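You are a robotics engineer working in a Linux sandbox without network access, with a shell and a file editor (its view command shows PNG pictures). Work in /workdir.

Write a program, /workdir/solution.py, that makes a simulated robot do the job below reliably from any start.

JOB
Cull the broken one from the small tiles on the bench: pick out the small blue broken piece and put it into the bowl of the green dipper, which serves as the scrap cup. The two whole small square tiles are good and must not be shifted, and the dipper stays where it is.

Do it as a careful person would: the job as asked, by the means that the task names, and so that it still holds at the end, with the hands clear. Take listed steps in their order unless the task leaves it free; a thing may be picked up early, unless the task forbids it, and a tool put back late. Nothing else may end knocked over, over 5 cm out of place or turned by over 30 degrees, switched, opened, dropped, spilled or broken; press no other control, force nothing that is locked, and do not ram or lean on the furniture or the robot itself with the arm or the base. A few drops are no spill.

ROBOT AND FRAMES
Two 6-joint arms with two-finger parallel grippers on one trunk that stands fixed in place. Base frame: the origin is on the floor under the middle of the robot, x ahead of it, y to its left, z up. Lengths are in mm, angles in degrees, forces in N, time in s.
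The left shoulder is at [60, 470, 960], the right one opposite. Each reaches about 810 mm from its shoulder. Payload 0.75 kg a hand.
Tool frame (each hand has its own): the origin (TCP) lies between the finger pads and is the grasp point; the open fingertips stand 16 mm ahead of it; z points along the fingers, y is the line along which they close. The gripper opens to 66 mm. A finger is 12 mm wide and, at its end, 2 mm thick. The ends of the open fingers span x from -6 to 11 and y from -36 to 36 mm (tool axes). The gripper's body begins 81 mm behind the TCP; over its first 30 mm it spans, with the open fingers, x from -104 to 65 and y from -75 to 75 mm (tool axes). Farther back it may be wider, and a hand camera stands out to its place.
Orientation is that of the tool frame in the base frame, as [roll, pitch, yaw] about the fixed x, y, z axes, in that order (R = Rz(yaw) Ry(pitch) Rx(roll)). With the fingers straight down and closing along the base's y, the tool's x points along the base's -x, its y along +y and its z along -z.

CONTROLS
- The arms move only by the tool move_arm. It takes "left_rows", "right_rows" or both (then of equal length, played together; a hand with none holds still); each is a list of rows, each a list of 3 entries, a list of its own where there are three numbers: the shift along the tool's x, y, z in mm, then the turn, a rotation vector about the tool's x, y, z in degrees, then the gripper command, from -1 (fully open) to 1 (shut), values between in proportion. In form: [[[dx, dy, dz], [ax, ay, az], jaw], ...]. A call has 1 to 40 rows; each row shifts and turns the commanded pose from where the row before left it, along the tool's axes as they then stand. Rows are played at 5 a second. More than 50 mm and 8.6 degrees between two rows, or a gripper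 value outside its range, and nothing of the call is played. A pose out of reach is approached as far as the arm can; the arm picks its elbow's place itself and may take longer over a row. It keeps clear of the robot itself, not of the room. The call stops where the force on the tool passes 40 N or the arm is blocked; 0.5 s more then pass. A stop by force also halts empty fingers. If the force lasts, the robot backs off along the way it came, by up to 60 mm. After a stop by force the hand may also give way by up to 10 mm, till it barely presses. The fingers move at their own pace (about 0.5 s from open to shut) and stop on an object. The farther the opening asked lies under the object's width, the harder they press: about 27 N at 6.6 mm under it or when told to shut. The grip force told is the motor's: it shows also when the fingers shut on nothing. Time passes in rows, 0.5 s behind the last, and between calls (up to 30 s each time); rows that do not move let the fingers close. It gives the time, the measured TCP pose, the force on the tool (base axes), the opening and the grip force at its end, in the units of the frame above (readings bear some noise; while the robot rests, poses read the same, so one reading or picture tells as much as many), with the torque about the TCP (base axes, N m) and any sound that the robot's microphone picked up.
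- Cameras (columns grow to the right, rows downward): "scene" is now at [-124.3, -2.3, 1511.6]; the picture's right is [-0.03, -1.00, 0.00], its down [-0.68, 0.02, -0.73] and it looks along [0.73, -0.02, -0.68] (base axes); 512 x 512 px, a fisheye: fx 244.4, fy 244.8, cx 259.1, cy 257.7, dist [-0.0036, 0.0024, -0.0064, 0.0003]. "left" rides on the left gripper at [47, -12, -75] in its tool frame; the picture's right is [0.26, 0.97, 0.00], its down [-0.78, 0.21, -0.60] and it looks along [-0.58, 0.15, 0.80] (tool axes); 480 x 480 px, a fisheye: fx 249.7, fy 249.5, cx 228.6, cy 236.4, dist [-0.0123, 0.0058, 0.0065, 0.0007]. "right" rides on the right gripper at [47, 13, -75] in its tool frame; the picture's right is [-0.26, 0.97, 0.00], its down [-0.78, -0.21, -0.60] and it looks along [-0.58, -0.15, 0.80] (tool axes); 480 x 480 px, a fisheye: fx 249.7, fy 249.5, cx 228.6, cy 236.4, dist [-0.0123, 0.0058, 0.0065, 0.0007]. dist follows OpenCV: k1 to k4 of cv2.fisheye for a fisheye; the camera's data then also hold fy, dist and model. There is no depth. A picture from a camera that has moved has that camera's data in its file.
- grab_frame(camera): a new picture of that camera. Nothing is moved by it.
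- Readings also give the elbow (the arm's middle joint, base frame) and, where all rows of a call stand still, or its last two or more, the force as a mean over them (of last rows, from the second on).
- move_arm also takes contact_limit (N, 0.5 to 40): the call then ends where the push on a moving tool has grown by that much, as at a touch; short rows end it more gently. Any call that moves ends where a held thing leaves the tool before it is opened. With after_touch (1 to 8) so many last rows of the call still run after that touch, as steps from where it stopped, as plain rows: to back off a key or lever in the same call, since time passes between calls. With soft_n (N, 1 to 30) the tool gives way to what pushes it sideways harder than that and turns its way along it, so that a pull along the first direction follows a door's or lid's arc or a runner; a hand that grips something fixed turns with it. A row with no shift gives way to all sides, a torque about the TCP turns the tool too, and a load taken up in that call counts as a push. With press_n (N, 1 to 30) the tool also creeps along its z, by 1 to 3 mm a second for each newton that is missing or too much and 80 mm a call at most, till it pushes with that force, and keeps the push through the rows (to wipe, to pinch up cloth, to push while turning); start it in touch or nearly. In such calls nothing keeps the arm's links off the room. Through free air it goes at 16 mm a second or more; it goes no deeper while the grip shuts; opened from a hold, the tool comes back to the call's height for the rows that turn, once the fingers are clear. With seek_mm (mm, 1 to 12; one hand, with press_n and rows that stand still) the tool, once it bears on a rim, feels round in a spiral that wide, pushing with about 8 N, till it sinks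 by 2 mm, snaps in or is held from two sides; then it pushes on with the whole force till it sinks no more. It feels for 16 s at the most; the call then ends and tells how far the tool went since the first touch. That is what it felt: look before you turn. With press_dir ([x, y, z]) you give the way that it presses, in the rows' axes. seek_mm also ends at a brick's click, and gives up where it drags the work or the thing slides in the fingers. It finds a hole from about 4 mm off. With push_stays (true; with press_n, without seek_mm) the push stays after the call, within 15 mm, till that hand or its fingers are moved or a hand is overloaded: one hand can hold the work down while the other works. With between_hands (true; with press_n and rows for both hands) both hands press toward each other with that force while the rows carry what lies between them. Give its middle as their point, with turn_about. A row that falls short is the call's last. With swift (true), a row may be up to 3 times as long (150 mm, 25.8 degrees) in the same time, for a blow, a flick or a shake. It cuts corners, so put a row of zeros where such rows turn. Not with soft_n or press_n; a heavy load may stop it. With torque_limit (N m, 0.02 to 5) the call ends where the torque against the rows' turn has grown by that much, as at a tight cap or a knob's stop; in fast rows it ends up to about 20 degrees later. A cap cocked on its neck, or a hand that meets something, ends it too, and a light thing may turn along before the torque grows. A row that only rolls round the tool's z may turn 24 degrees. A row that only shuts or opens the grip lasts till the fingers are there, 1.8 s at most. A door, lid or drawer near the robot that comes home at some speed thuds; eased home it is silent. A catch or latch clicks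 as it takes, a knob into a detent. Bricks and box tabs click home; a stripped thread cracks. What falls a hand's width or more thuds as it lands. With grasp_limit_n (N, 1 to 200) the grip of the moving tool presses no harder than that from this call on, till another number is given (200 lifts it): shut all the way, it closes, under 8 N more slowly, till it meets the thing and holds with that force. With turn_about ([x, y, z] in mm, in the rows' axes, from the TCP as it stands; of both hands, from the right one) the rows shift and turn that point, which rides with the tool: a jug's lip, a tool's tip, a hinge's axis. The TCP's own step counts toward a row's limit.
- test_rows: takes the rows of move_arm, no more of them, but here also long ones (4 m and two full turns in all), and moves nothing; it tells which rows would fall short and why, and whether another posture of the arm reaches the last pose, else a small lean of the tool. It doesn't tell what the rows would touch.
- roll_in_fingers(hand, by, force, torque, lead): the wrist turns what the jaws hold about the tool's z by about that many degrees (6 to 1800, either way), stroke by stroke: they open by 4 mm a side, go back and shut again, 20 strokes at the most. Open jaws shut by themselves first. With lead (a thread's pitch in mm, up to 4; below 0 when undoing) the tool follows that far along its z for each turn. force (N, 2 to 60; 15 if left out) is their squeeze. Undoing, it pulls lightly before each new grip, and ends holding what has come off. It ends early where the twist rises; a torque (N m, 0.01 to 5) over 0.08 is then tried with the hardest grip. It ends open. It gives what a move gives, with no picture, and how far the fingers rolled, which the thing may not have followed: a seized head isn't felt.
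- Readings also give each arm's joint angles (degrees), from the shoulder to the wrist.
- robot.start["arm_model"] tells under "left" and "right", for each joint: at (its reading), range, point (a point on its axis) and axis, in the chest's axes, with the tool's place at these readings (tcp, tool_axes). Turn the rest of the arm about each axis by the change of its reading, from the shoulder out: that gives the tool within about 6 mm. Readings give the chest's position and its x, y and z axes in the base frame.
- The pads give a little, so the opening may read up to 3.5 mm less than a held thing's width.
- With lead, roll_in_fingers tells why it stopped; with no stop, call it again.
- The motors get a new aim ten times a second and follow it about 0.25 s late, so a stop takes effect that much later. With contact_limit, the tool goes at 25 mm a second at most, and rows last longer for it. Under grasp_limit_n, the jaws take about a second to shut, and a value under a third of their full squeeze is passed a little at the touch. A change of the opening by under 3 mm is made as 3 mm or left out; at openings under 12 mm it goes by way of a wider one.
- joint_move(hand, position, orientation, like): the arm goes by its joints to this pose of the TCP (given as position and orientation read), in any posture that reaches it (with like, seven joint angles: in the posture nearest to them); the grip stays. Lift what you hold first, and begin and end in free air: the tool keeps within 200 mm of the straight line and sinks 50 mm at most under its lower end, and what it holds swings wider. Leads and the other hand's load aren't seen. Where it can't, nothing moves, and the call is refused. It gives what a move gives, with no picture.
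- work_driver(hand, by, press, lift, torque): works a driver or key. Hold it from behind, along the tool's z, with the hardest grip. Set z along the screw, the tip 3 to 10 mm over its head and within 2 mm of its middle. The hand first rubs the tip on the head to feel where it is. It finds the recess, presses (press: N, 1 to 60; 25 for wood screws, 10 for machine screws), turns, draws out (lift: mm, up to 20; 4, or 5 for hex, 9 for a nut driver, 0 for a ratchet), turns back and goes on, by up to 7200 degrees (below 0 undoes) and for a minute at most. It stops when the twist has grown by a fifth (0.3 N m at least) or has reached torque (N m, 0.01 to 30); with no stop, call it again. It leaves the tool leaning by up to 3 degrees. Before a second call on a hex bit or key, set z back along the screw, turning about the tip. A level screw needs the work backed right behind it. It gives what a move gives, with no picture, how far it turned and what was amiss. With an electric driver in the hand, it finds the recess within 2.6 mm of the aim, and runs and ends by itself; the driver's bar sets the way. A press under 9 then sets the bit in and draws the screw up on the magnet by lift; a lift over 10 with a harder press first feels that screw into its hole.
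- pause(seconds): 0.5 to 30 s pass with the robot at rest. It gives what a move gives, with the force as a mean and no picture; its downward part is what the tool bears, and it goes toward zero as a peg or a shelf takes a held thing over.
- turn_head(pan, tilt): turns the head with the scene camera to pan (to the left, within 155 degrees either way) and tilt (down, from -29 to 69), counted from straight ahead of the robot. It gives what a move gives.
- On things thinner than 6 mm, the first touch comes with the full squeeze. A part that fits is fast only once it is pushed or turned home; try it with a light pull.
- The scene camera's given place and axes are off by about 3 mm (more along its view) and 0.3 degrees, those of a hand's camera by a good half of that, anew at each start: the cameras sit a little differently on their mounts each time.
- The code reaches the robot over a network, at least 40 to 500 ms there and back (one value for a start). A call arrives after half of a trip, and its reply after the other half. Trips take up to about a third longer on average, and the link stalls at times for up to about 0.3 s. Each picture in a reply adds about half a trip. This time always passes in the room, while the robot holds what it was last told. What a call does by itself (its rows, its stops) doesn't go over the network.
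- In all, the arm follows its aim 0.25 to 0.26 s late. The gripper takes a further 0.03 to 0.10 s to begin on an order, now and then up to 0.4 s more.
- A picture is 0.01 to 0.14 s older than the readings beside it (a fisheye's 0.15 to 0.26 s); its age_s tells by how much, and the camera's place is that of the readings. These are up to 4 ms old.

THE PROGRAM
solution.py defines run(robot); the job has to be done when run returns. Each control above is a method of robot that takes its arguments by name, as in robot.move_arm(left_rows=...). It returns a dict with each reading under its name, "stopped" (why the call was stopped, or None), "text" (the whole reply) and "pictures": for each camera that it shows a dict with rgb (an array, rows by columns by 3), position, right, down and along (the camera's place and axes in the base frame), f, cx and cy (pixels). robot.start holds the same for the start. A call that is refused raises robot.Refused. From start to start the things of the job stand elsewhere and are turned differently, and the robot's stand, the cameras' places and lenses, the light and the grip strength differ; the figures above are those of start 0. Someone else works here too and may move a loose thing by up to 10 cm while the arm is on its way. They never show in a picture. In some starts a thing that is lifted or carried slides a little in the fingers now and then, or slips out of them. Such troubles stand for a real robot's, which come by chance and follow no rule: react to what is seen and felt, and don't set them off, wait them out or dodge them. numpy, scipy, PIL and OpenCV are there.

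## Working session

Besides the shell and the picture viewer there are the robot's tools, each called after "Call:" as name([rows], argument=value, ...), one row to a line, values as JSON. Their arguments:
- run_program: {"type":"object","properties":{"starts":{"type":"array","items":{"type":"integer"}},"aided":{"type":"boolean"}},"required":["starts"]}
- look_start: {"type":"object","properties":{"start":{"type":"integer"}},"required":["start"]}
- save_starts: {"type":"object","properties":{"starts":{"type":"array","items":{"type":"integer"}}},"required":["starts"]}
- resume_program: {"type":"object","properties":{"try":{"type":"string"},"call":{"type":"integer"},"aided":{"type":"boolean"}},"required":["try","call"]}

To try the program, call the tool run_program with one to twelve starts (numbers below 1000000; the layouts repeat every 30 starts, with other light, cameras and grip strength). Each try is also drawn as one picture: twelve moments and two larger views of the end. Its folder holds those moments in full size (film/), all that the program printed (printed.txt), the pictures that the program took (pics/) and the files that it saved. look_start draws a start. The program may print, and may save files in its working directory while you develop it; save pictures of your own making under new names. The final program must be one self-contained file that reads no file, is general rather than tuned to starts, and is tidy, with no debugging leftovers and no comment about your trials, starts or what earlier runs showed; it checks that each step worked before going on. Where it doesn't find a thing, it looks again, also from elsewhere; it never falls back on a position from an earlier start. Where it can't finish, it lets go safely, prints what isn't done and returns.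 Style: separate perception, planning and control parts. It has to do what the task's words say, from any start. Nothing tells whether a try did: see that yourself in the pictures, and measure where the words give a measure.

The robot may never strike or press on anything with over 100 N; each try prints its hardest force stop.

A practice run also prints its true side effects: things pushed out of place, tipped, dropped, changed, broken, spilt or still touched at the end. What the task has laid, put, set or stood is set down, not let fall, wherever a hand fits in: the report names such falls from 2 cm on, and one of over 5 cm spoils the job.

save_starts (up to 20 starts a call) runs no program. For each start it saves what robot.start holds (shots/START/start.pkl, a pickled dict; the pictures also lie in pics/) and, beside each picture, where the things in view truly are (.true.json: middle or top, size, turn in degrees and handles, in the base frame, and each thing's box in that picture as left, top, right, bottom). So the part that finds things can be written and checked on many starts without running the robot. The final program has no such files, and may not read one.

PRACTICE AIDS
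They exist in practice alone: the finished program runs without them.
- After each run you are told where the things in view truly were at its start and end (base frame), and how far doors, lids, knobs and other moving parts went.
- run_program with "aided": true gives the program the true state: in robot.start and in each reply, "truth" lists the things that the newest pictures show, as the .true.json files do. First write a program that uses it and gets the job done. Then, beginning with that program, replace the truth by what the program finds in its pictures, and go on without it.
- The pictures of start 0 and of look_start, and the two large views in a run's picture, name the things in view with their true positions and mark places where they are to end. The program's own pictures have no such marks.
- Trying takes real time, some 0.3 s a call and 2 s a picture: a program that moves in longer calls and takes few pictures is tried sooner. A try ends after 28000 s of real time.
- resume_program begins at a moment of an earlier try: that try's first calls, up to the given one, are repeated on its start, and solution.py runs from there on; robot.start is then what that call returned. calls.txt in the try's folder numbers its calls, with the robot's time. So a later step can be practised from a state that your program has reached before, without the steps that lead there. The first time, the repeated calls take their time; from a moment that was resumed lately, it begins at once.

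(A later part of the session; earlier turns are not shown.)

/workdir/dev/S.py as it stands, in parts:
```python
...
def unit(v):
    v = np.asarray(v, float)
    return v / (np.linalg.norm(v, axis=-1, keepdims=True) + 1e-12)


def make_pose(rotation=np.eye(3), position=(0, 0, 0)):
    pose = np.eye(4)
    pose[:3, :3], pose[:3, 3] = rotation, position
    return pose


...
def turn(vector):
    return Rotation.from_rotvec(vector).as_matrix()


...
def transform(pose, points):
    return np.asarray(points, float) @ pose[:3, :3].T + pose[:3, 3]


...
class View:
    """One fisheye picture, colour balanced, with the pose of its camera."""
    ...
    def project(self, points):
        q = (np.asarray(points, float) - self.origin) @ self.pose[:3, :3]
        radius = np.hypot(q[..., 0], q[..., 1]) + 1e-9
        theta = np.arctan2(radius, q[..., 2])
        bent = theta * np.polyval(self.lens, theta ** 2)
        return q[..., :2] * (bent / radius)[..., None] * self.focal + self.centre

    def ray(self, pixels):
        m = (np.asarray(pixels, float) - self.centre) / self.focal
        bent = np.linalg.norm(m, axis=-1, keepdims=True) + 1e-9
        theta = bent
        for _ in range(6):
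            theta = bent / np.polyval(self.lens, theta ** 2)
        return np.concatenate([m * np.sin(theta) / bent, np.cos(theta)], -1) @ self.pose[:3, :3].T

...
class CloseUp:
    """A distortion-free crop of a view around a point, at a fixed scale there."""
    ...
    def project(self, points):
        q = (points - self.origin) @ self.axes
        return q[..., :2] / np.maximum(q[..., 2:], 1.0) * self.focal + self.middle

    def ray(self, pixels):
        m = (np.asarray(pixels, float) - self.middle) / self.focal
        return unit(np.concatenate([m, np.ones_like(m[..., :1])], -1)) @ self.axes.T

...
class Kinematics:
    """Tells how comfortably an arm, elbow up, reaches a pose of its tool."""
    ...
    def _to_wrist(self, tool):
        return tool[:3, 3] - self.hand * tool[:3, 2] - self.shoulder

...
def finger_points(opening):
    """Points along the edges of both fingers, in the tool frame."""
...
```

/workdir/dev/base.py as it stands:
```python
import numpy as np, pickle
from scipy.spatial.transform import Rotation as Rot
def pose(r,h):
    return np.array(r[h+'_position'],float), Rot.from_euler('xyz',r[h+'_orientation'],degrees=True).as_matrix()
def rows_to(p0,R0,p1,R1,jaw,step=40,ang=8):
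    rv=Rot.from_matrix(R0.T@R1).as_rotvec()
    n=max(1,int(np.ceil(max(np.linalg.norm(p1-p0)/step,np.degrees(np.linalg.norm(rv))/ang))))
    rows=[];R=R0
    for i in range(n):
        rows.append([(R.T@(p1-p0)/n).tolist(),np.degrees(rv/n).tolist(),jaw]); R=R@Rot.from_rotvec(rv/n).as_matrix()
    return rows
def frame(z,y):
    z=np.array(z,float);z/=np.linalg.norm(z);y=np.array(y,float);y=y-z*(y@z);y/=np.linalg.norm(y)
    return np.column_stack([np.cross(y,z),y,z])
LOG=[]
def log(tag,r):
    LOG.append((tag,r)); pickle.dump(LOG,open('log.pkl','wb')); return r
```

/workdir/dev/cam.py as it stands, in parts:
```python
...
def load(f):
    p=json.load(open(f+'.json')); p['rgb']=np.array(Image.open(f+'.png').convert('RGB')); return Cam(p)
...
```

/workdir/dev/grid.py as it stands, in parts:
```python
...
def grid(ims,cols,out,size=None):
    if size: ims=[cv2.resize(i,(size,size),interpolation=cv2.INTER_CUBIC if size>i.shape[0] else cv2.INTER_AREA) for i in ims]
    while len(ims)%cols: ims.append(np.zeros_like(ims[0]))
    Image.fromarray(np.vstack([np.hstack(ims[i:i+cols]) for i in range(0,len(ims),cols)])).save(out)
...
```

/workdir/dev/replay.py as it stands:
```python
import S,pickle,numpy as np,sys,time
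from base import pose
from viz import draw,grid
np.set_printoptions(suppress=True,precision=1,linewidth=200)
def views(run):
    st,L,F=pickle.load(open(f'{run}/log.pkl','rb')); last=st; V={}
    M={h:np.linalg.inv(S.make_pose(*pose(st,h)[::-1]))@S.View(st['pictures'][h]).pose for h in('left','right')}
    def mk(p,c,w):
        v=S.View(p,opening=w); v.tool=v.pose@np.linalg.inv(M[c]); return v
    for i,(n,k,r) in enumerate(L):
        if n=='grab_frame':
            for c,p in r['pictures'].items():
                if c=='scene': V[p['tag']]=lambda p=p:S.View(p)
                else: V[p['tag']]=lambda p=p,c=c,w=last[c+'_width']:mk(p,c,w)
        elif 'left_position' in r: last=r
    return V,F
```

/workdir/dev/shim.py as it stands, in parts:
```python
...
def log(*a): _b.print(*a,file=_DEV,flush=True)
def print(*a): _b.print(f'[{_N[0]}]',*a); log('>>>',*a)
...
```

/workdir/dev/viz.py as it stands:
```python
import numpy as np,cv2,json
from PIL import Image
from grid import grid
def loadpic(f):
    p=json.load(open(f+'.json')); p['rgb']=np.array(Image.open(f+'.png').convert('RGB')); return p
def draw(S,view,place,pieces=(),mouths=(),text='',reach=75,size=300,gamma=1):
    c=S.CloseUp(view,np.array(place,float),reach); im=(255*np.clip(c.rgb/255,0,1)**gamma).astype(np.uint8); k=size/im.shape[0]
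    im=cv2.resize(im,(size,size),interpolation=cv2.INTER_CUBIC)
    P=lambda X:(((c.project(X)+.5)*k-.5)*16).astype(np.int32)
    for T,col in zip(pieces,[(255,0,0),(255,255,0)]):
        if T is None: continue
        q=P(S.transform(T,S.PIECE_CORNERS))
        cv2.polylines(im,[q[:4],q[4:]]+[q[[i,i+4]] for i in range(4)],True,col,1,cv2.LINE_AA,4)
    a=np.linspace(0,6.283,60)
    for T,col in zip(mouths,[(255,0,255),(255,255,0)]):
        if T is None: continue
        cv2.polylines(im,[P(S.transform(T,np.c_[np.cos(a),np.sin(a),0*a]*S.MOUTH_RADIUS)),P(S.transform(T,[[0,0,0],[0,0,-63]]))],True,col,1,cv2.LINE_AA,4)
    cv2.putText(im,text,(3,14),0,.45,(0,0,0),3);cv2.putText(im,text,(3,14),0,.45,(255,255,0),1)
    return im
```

View /workdir/v.png

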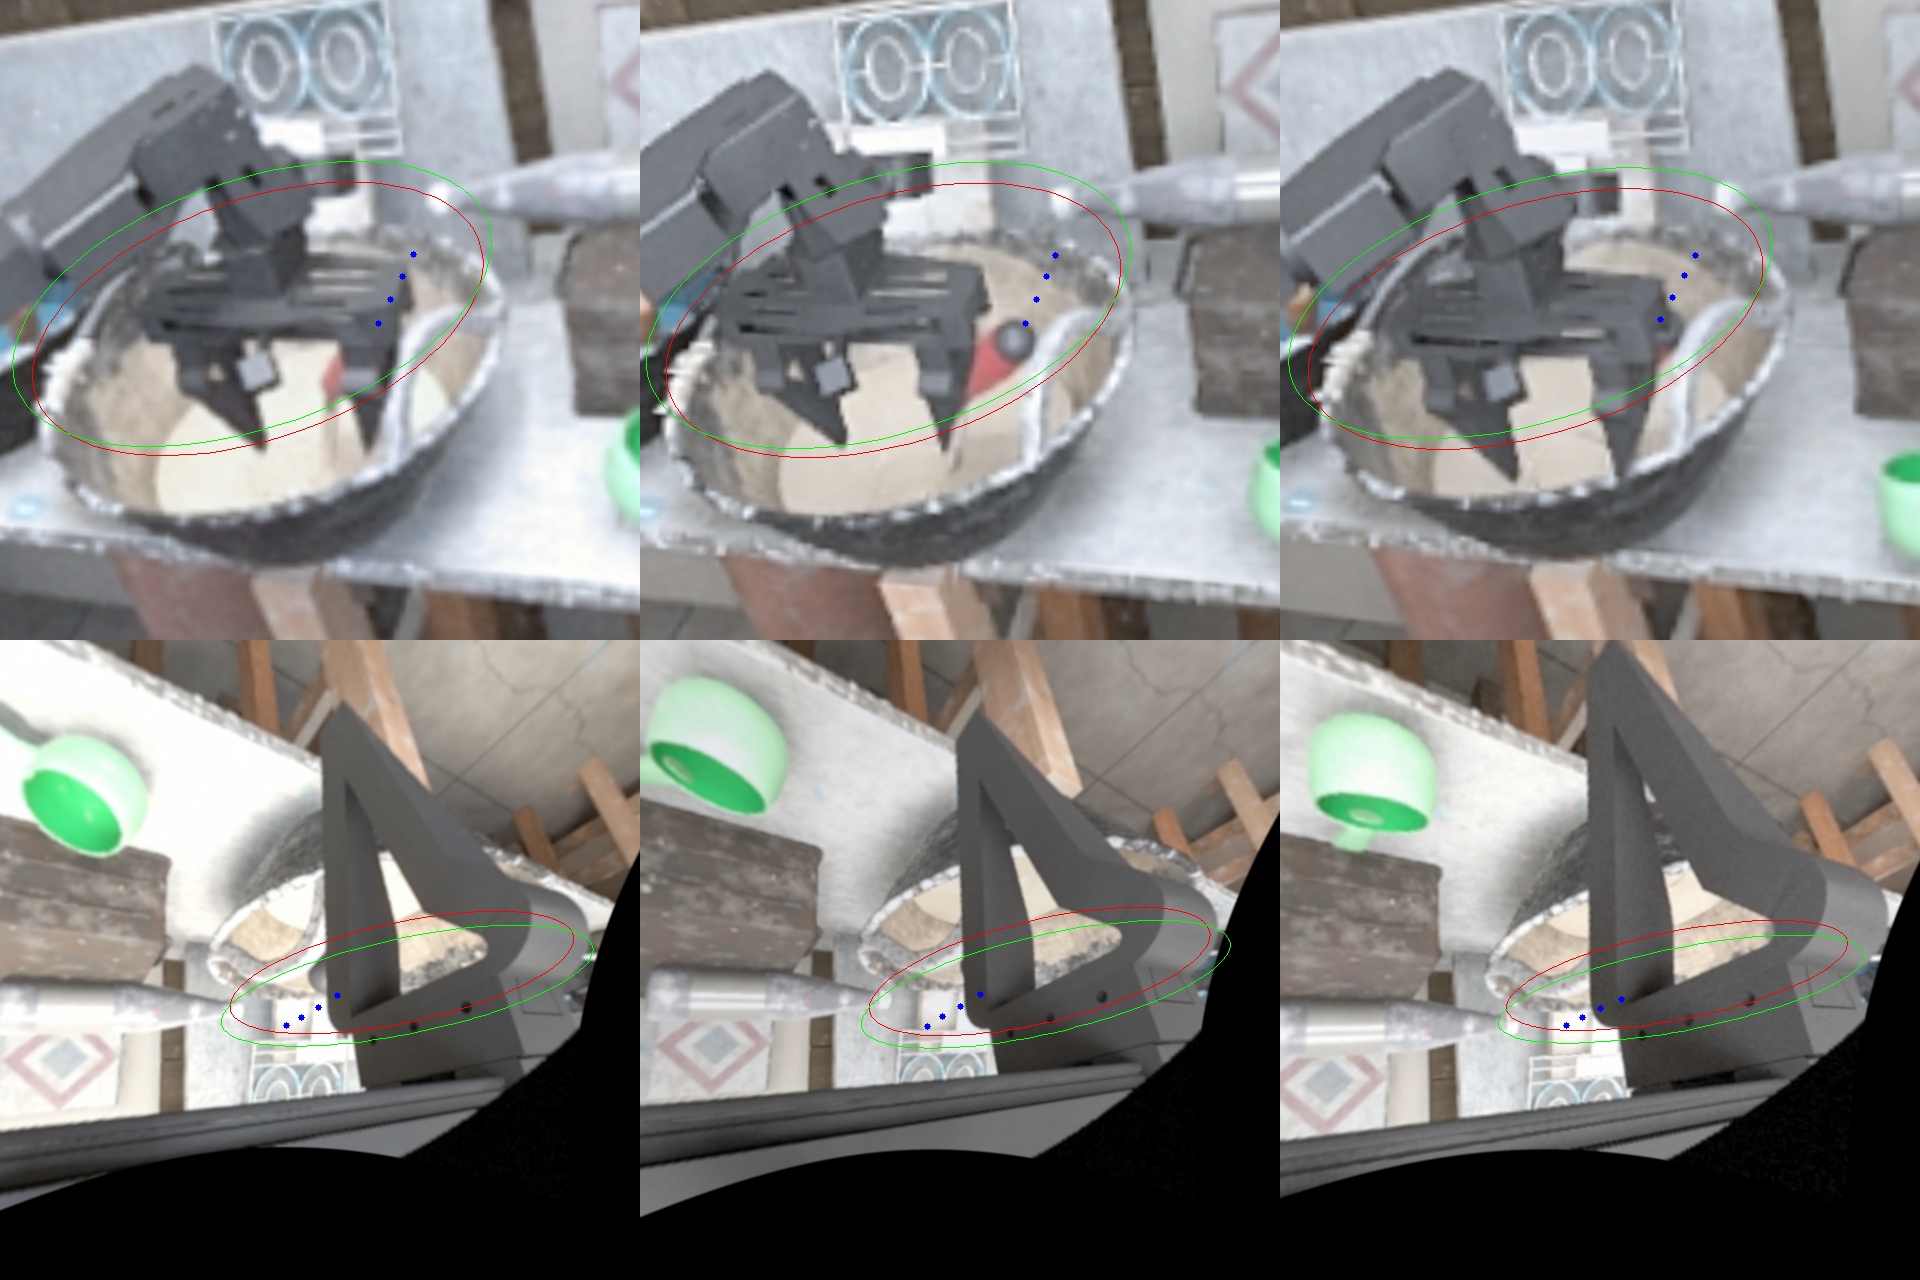

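```bash
cd /workdir/dev; cat > t17.py <<'E'
from replay import *
import cv2
ims=[]
def ov(v,O,target,reach):
    c=S.CloseUp(v,np.array(target,float),reach); k=640/c.rgb.shape[0]
    im=cv2.resize((255*np.clip(c.rgb/255,0,1)**.7).astype(np.uint8),(640,640))
    P=lambda X:((c.project(np.array(X,float))+.5)*k).astype(np.int32)
    a=np.linspace(0,6.283,90)
    for R,z,col in((205,1005,(255,0,0)),):
        cv2.polylines(im,[P(np.c_[O[0]+33+R*np.cos(a),O[1]+577+R*np.sin(a),z+0*a])],True,col,1)
    for p in ([-66,420,1077],[-15,396,1056]): cv2.circle(im,tuple(P([[O[0]+p[0],O[1]+p[1],p[2]]])[0]),3,(0,0,255),-1)
    return im,c,k
run='008_start44'
V,F=views('../runs/'+run); st,L,F=pickle.load(open(f'../runs/{run}/log.pkl','rb'))
O=[t for t in st['truth'] if t['name']=='small diamond tile'][0]['centre']
v=V[[t for t in V if t[-1]=='s'][0]]()
im,c,k=ov(v,O,[O[0],O[1]+500,1050],260); ims.append(im)
def at(px,z):
    r=c.ray(np.array(px)/k); return c.origin+r*(z-c.origin[2])/r[2]-[O[0],O[1],0]
print('knob',at((1013-640,340),1077),'loop',at((1030-640,462),1005),at((1122-640,312),1005),at((1040-640,365),1056),at((1078-640,315),1056),'bottle',at((1065-640,200),1010))
for s,cam in((0,'left'),(14,'left')):
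    st=pickle.load(open(f'../shots/{s}/start.pkl','rb')); O=(500,-130 if s==0 else -180)
    ims.append(ov(S.View(st['pictures'][cam]),O,[O[0],O[1]+450,1030],330)[0])
for run,t in(('008_start31','81l'),('008_start31','56l'),('008_start53','60l')):
    V,F=views('../runs/'+run);O=(500 if run[-1]=='1' else 550,-130)
    ims.append(ov(V[t](),O,[O[0],O[1]+380,1000],250)[0])
grid(ims,3,'../v.png')
E
python3 t17.py
```

```text
knob [ -61.9  430.8 1077. ] loop [-113.2  418.3 1005. ] [  72.1  386.2 1005. ] [ -64.3  413.6 1056. ] [  -2.2  399.1 1056. ] bottle [ 259.6  480.4 1010. ]
```

View /workdir/v.png

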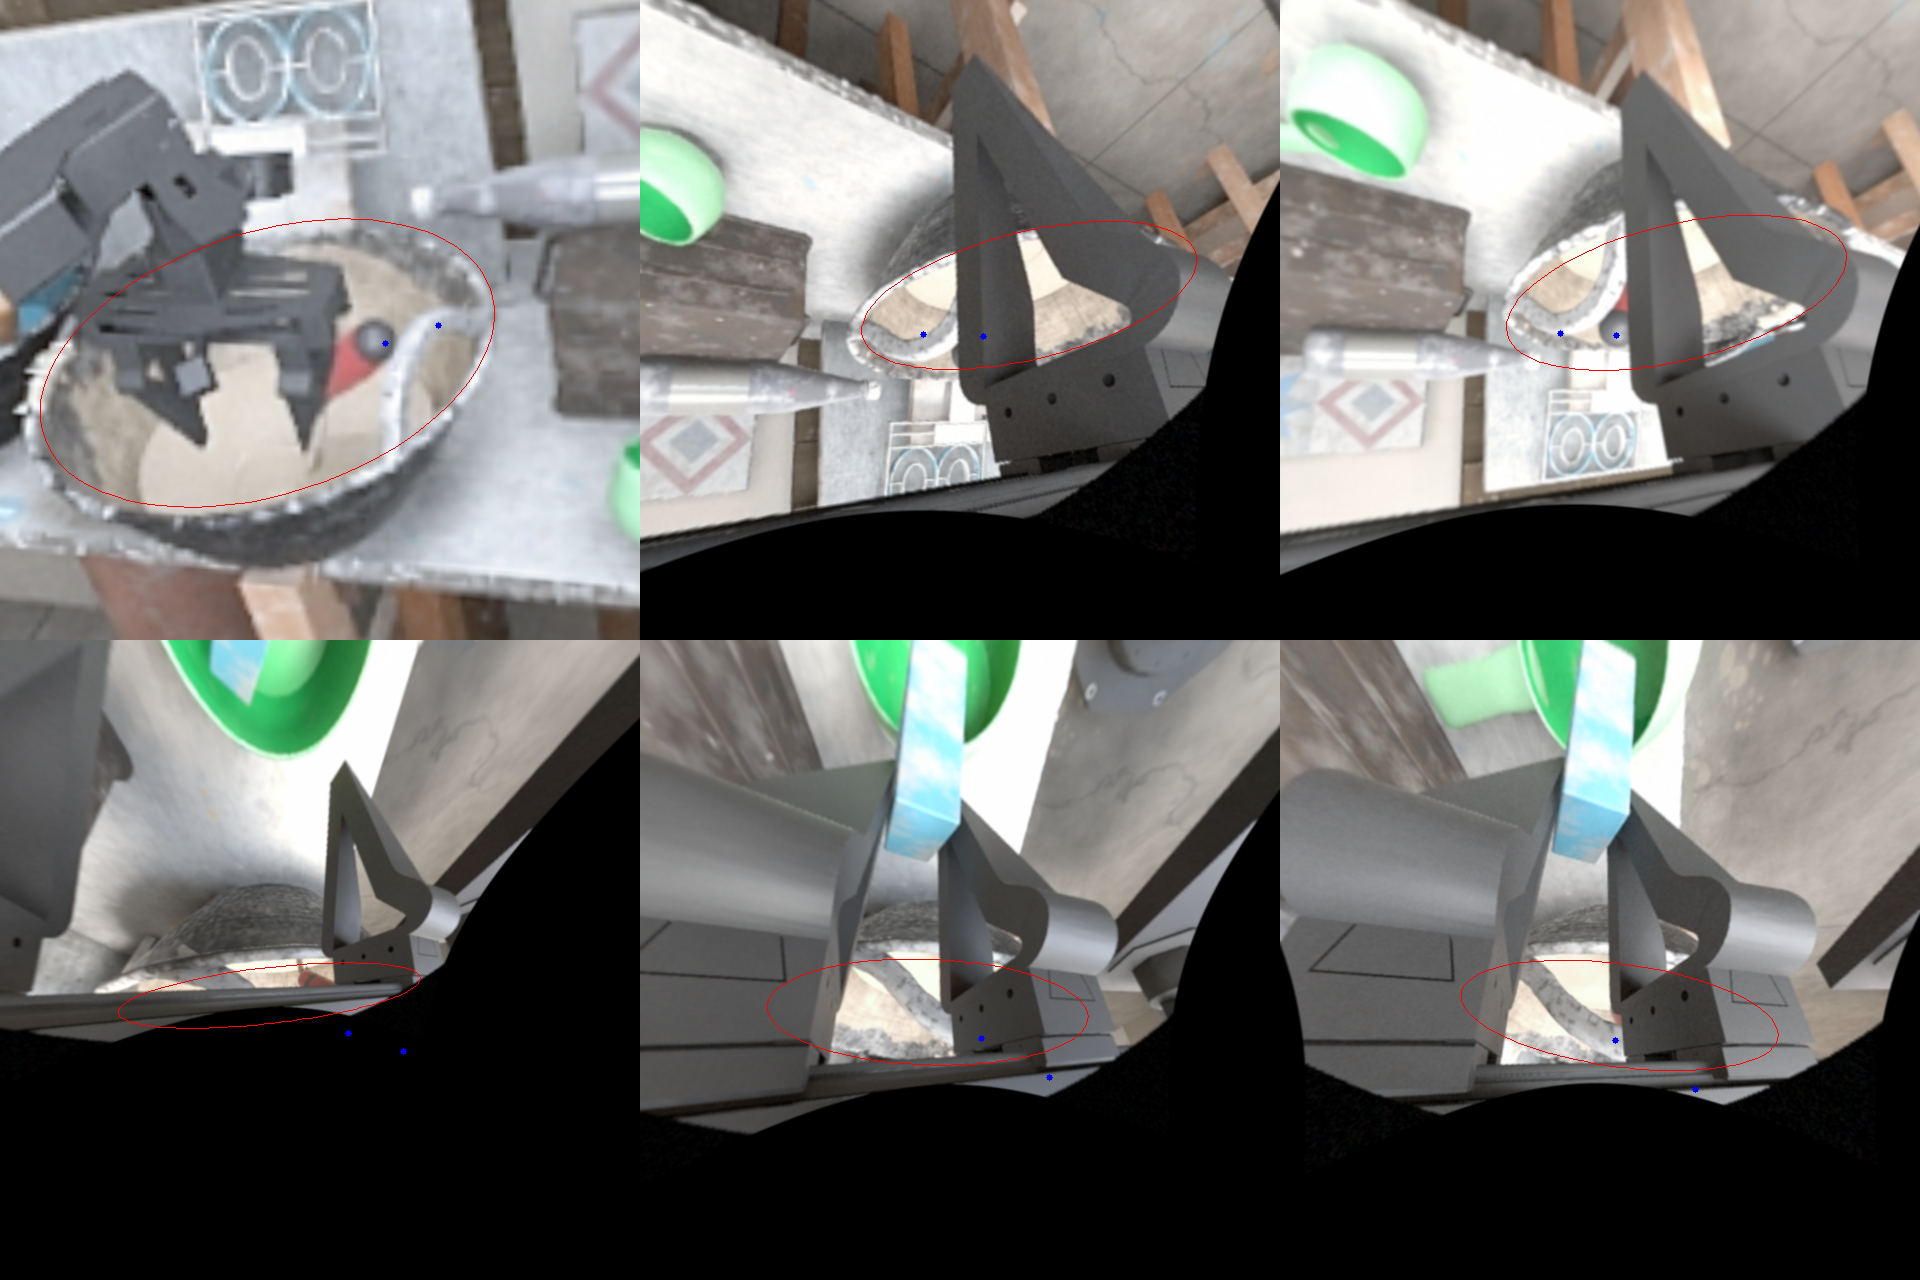

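```bash
cd /workdir/dev; cat > t14.py <<'E'
from replay import *
from scipy.spatial.transform import Rotation as R
import itertools
def box(P,lo,hi):
    q=np.maximum(lo-P,P-hi); return np.linalg.norm(np.maximum(q,0),axis=1)+np.minimum(q.max(1),0)
def drum(P,c,r,top):
    q=np.c_[np.hypot(*(P[:,:2]-c).T)-r,P[:,2]-top]; return np.linalg.norm(np.maximum(q,0),axis=1)+np.minimum(q.max(1),0)
G=lambda *a:np.array(list(itertools.product(*a)),float)
parts={'rail':G((-22,0,22),np.linspace(-80,80,9),(-81,-111)),'d405':G((-104,-80,-60),(-22,0,22),(-85,-105,-130)),'cam':G((65,),(-25,0),(-70,-100)),'fing':S.finger_points(66)}
for run in sys.argv[1:]:
    st,L,F=pickle.load(open(f'../runs/{run}/log.pkl','rb'))
    th={t['name']:t for t in st['truth']}; K=S.Kinematics(st['arm_model']['left'],st['chest position'])
    O=np.array(th['small diamond tile']['centre'])*(1,1,0)
    obs={'basin':lambda P:drum(P,O[:2]+(33,577),210,997),'loop':lambda P:box(P,O+(-80,388,900),O+(30,420,1068)),'knob':lambda P:drum(P,O[:2]+(-62,430),15,1091)}
    last=st; best={}
    for i,(n,k,r) in enumerate(L):
        if n=='move_arm' and 'left_rows' in k:
            T=S.make_pose(*pose(last,'left')[::-1]); Ts=[]
            for d,a,j in k['left_rows']:
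                T=T@S.make_pose(R.from_rotvec(a,degrees=True).as_matrix(),d); Ts.append(T)
            Tend=S.make_pose(*pose(r,'left')[::-1])
            for T in (Ts if len(Ts)>6 else [])+[Tend]:
                tw=K._to_wrist(T); span=np.linalg.norm(tw); ac=S.unit(np.cross(S.UP,tw)); cs=(span**2+K.fore**2-K.upper**2)/(2*span*K.fore)
                fa=S.turn(ac*np.arccos(np.clip(cs,-1,1)))@S.unit(tw); w=K.shoulder+tw; e=w-K.fore*fa
                pts={p:S.transform(T,X) for p,X in parts.items()}; pts['fore']=np.linspace(e,w,31); pts['wrist']=np.linspace(w,T[:3,3]-111*T[:3,2],5)
                for p,X in pts.items():
                    for o,f in obs.items():
                        d=f(X)
                        if d.min()<best.get((p,o),(1e9,))[0]: best[p,o]=(d.min(),i+1,d.argmin(),T is Tend)
        if 'left_position' in r: last=r
    print(run,'  '.join(f'{p}/{o} {v[0]:.0f}@{v[1]}{"" if v[3] else "p"}'+(f'({v[2]*10})' if p=='fore' else '') for (p,o),v in sorted(best.items(),key=lambda kv:kv[1][0]) if v[0]<(65 if p in('fore','wrist') else 30)))
E
python3 t14.py $(cd ../runs; ls -d 008*)
```

```text
008_start30 
008_start31 d405/basin -3@79p  d405/loop 11@63  fing/loop 19@82p  fore/loop 54@77(160)  fore/knob 57@77(150)
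008_start32 
008_start35 d405/loop 4@91  d405/basin 18@84  fore/knob 56@84(150)
008_start44 fing/loop 22@71p  d405/loop 27@48  fore/loop 61@66(170)
008_start47 
008_start53 d405/basin 3@76  d405/loop 8@82p
008_start57 d405/knob 18@84p  d405/loop 20@84p
```

```bash
cd /workdir/runs; grep -h -o '"name": "round wooden lid[^}]*' -r ../shots/*/pics/*.true.json | cut -c1-160 | head -2; cat ../shots/*/pics/*.true.json | grep -o '"name": "[^"]*' | sort | uniq -c; head -24 008_start35/dev.txt | cut -c1-170; grep -n -B12 -A3 '>>> Setback' 008_start35/dev.txt | tail -17 | cut -c1-170;  grep -B7 '>>> Setback' 008_start57/dev.txt | cut -c1-170
```

```text
"name": "round wooden lid", "centre": [700.0, -220.0, 986.0], "size": [339.0, 339.0, 24.0], "yaw": -90.0, "tilt": 0, "foot_top_z": [974.0, 998.0], "box": [11, 2
"name": "round wooden lid", "centre": [700.0, -220.0, 986.0], "size": [339.0, 339.0, 24.0], "yaw": -90.0, "tilt": 0, "foot_top_z": [974.0, 998.0], "box": [177, 
     90 "name": "broken tile piece
     90 "name": "green dipper
      3 "name": "grey bottle
     42 "name": "grey rag
     90 "name": "ladle
     21 "name": "round wooden lid
     15 "name": "rusty corner iron
     33 "name": "slurry basin
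     90 "name": "small diamond tile
     90 "name": "small flower tile
     90 "name": "stirring stick
      3 "name": "upturned steel tray
     12 "name": "wooden lath
 1 t=2.5 right n=8 [282.7, -267.7, 1136.9] F [10.0, 11.0, 8.2] w 66.0 0.1 q [ 42  -9  85   0 104  42]   
 2 t=5.4 left n=10 [283.3, 268.4, 1136.9] F [9.0, -10.5, 6.3] w 66.0 0.1 q [ 42  -9  86   0 104  42]   
        TRUE broken [503.0, -133.0, 891.0] -90.0 0
        TRUE green  [469.0, 44.0, 862.0] 172.0 39
        TRUE broken [503.0, -133.0, 891.0] -90.0 0
        TRUE green  [469.0, 44.0, 862.0] 172.0 39
 7 t=17.8 left n=38 [506.5, 61.8, 992.2] F [12.4, -12.1, 5.5] w 66.0 0.1 q [  42   32   61    0   58 -135]   
 8 t=19.2 left n=3 [506.4, 62.0, 992.1] F [11.8, -11.0, 3.8] w 66.0 0.1 q [  42   32   61    0   58 -135]   
        TRUE broken [503.0, -133.0, 891.0] -90.0 0
        TRUE green  [469.0, 44.0, 862.0] 172.0 39
   [9l] find_mouth q=0.25 (array([508.1,  51.7, 907.3]), array([-28.3,  15.8, -11.2])) [-7.7  2.1  2.5]
>>> Setback: the bowl's mouth is not seen where it was.
 10 t=28.6 left n=36 [282.1, 267.6, 1137.7] F [9.0, -7.9, 5.2] w 66.0 0.1 q [ 42 -10  86   0 104  42]   
        TRUE broken [503.0, -133.0, 891.0] -90.0 0
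        TRUE green  [469.0, 44.0, 862.0] 172.0 39
        TRUE broken [503.0, -133.0, 891.0] -90.0 0
        TRUE green  [469.0, 44.0, 862.0] 172.0 39
 15 t=40.8 left n=38 [506.2, 62.0, 994.5] F [10.8, -10.9, 4.5] w 66.0 0.1 q [  42   31   62    0   58 -135]   
 16 t=42.2 left n=3 [506.2, 62.2, 994.3] F [9.3, -9.1, 4.0] w 66.0 0.0 q [  42   31   62    0   58 -135]   
        TRUE broken [503.0, -133.0, 891.0] -90.0 0
        TRUE green  [469.0, 44.0, 862.0] 172.0 39
   [17l] find_mouth q=0.33 (array([524.5,  69.8, 954.4]), array([-11.9,  34. ,  35.9])) [-6.2  1.1  2. ]
      blue 0.0
 18 t=51.8 left n=36 [283.0, 268.3, 1136.0] F [8.8, -9.0, 5.0] w 66.0 0.1 q [ 42  -9  86   0 104  42]   
--
139-        TRUE broken [499.0, 80.0, 974.0] -103.0 91
140-        TRUE green  [469.0, 44.0, 862.0] 171.0 39
141-   [86l] find_mouth q=0.71 (array([494.2,  39.8, 913.9]), array([0.3, 3.3, 5.6])) [ 0.5 -2.6  1.5]
142-   [86l] track_held_piece q=0.94 (array([498.6,  77.2, 972.8]), array([0.1, 0. , 0.1])) [ 0.  -0.2  0.1]
143-      plan 0.4 1.7 [  21.  -29.   81. -110.]
144-      gap 70 miss [-1.2 -0.1  1.1]
145- 87 t=178.6 left n=5 [499.4, 76.3, 990.5] F [13.6, -8.2, 5.5] w 17.2 32.9 q [ 32  44  41  29  85 110]   
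146- 88 t=180.4 left n=5 [497.1, 75.3, 983.1] F [3.5, -0.7, 4.7] w 17.2 33.3 q [ 33  44  42  29  85 109]   
147- 89 t=182.0 left n=4 [497.9, 75.0, 969.1] F [-24.6, 14.8, -6.2] w 17.2 33.3 q [ 33  46  41  29  86 110]   
148-        TRUE broken [496.0, 67.0, 948.0] -104.0 91
149-        TRUE green  [471.0, 44.0, 865.0] 172.0 31
150-   [90l] find_mouth q=0.29 (array([505.7,  51.8, 937.6]), array([11.5, 12. , 23.7])) [ 3.1 -6.4  0.1]
151:>>> Setback: the bowl's mouth is not seen where it was.
152- 91 t=186.2 left n=9 [504.1, 111.6, 1014.3] F [1.9, -2.0, -8.6] w 17.2 32.6 q [ 29  46  32  30  97 112]   
153- 92 t=187.9 left n=4 [494.7, 118.3, 1042.3] F [5.4, -3.7, -5.7] w 17.2 33.1 q [ 29  43  31  30 100 114]   
154-        TRUE broken [491.0, 111.0, 1022.0] -107.0 93
 49 t=104.3 right n=21 [281.5, -269.0, 1131.7] F [0.5, -0.9, -9.7] w 65.9 0.1 q [ 42  -9  86   0 104  42]   
      plan 19.5 6.1 [  22.   -6.   66. -160.]
 50 t=114.4 left n=40 [488.1, 23.2, 1020.5] F [-14.5, 15.2, -7.6] w 17.3 25.1 q [45 35 52  4 64 99]   
 51 t=117.8 left n=12 [487.1, 35.3, 1022.0] F [-21.7, 20.5, -10.4] w 17.3 25.3 q [ 44  40  40   6  78 160]   
        TRUE broken [494.0, 20.0, 1000.0] -61.0 90
        TRUE green  [510.0, -30.0, 871.0] -79.0 21
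   [52l] find_mouth q=0.17 (array([538.3,  14. , 936.6]), array([30.4,  7.9, 18.2])) [1.6 8.8 2.5]
>>> Setback: the bowl's mouth is not seen where it was.
--
        TRUE broken [487.0, 27.0, 1023.0] -69.0 89
        TRUE green  [510.0, -30.0, 871.0] -79.0 21
      plan 19.6 6.1 [  22.   -5.   66. -160.]
 56 t=126.8 left n=6 [489.4, 35.0, 1019.6] F [9.4, -10.0, 7.0] w 17.3 24.9 q [ 44  41  39   6  79 160]   
        TRUE broken [496.0, 20.0, 997.0] -62.0 90
        TRUE green  [510.0, -30.0, 871.0] -79.0 21
   [57l] find_mouth q=0.17 (array([539.9,  13.4, 940. ]), array([31.7,  6.9, 21.6])) [-0.   7.3  2.2]
>>> Setback: the bowl's mouth is not seen where it was.
```

```bash
cd /workdir/dev; cat > t18.py <<'E'
from replay import *
import cv2
ims=[]
for spec in sys.argv[1:]:
    run,*tags=spec.split(',')
    V,F=views('../runs/'+run)
    for t in tags:
        v=V[t](); im=np.clip(v.rgb,0,255).astype(np.uint8)
        if t[-1]=='s': im=im[176:336,190:350]
        im=cv2.resize(im,(400,400),interpolation=cv2.INTER_CUBIC); cv2.putText(im,run[4:]+' '+t,(5,20),0,.6,(255,0,0),2); ims.append(im)
grid(ims,4,'../v.png')
E
python3 t18.py 008_start35,4s,6s,9r,90l 008_start57,52l,57l
```

```text
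Traceback (most recent call last):
  File "/workdir/dev/t18.py", line 8, in <module>
    v=V[t](); im=np.clip(v.rgb,0,255).astype(np.uint8)
      ~^^^
KeyError: '9r'
```

View /workdir/v.png

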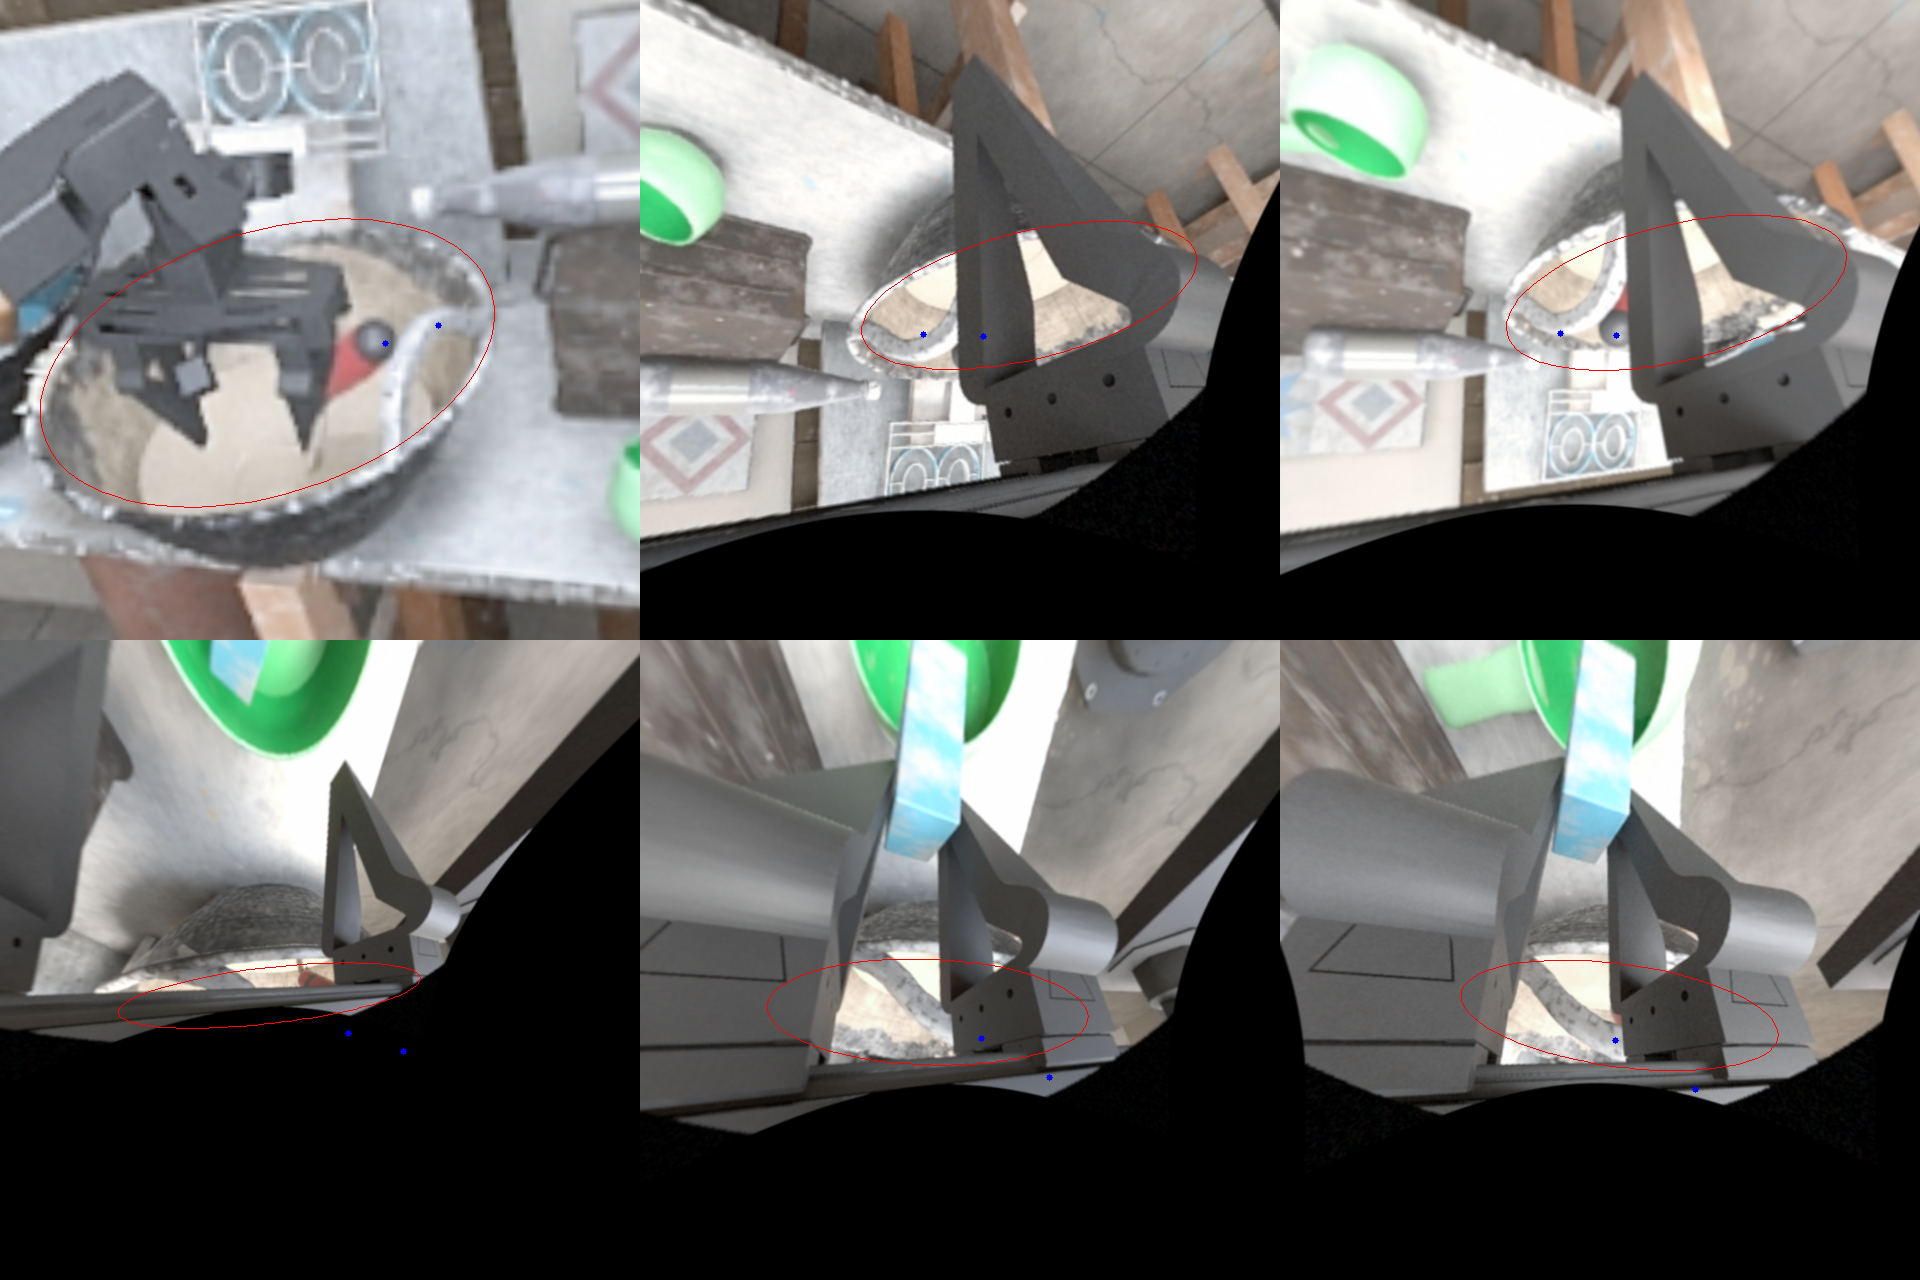

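```bash
cd /workdir/dev; python3 t18.py 008_start35,4s,6s,9l,17l,86l,90l 008_start57,52l,57l; grep -h -o '"name": "\(grey bottle\|upturned steel tray\|rusty corner iron\)[^}]*' -r ../shots/*/pics/*.true.json | cut -c1-150 | sort | uniq | head; grep -l 'upturned' ../shots/*/pics/*.true.json; grep -l 'grey bottle' ../shots/*/pics/*.true.json; grep -n -B1 -A1 'mouth\|plan' ../runs/008_start35/dev.txt | grep -v TRUE | sed -n '12,40p' | cut -c1-150
```

```text
"name": "grey bottle", "centre": [724.0, 147.0, 1008.0], "size": [70.0, 70.0, 303.0], "yaw": -176.0, "tilt": 90, "foot_top_z": [964.0, 1051.0], "box":
"name": "rusty corner iron", "centre": [708.0, -45.0, 1016.0], "size": [50.0, 43.0, 37.0], "yaw": -78.0, "tilt": 0, "foot_top_z": [998.0, 1035.0], "bo
"name": "rusty corner iron", "centre": [708.0, -95.0, 1016.0], "size": [50.0, 43.0, 37.0], "yaw": -78.0, "tilt": 0, "foot_top_z": [998.0, 1035.0], "bo
"name": "upturned steel tray", "centre": [738.0, -135.0, 912.0], "size": [656.0, 328.0, 124.0], "yaw": -90.0, "tilt": 0, "foot_top_z": [850.0, 974.0],
../shots/7/pics/000_left.true.json
../shots/7/pics/000_right.true.json
../shots/7/pics/000_scene.true.json
../shots/21/pics/000_left.true.json
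../shots/21/pics/000_right.true.json
../shots/21/pics/000_scene.true.json
116:   [75l] find_mouth q=0.75 (array([493.1,  39.8, 914. ]), array([-31.4, -30.1, -40.4])) [-14.8  16.1   3.4]
117-   [75l] track_held_piece q=0.97 (array([ 504.7,   98.7, 1031.2]), array([ 3.3,  2.1, -4.6])) [ 0.9 -1.1 -0.4]
118:      plan 19.0 9.1 [  24.  -30.   77. -108.]
119- 76 t=161.2 left n=7 [499.9, 87.5, 1000.5] F [-1.4, -0.2, 2.6] w 17.2 33.0 q [ 31  43  41  30  87 110]   
--
125:   [80l] find_mouth q=0.38 (array([502.4,  42.5, 919.5]), array([9.3, 2.8, 5.6])) [-0.3  5.9 -2.5]
126-   [80l] track_held_piece q=0.92 (array([496.2,  67.8, 955.4]), array([ 0.3, -0.2,  0.9])) [-0.2 -0.5 -0.4]
127:      plan 15.0 7.4 [  15.  -29.   81. -110.]
128-      gap 70 miss [ 0.9  9.1 12.5]
--
133:   [83l] find_mouth q=0.75 (array([493.9,  36.5, 908.3]), array([ -8.5,  -6. , -11.2])) [-7.9 18.8 -1.6]
134-   [83l] track_held_piece q=0.97 (array([506.4,  71.8, 965.2]), array([ 0.1, -0. , -0.1])) [-0.1 -0.2 -0.1]
135:      plan -4.2 1.0 [  22.  -29.   80. -109.]
136-      gap 70 miss [-2.4 -9.3  7.7]
--
141:   [86l] find_mouth q=0.71 (array([494.2,  39.8, 913.9]), array([0.3, 3.3, 5.6])) [ 0.5 -2.6  1.5]
142-   [86l] track_held_piece q=0.94 (array([498.6,  77.2, 972.8]), array([0.1, 0. , 0.1])) [ 0.  -0.2  0.1]
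143:      plan 0.4 1.7 [  21.  -29.   81. -110.]
144-      gap 70 miss [-1.2 -0.1  1.1]
--
150:   [90l] find_mouth q=0.29 (array([505.7,  51.8, 937.6]), array([11.5, 12. , 23.7])) [ 3.1 -6.4  0.1]
151:>>> Setback: the bowl's mouth is not seen where it was.
152- 91 t=186.2 left n=9 [504.1, 111.6, 1014.3] F [1.9, -2.0, -8.6] w 17.2 32.6 q [ 29  46  32  30  97 112]   
--
156:      plan 4.1 9.7 [22. -2. 67. 82.]
157- 95 t=198.6 left n=37 [504.2, 69.8, 1005.7] F [24.4, -20.3, 5.8] w 17.2 33.1 q [ 41  37  48   3  75 -81]   
--
160:   [96l] find_mouth q=0.67 (array([483.4,  37.5, 870.8]), array([-53.1,   1.6, -47.7])) [ 19.8 -40.5  -7. ]
161-   [96l] track_held_piece q=0.94 (array([507.7,  62.3, 981.9]), array([-0.1, -1.2, -1.1])) [-0.6  0.4 -0.8]
```

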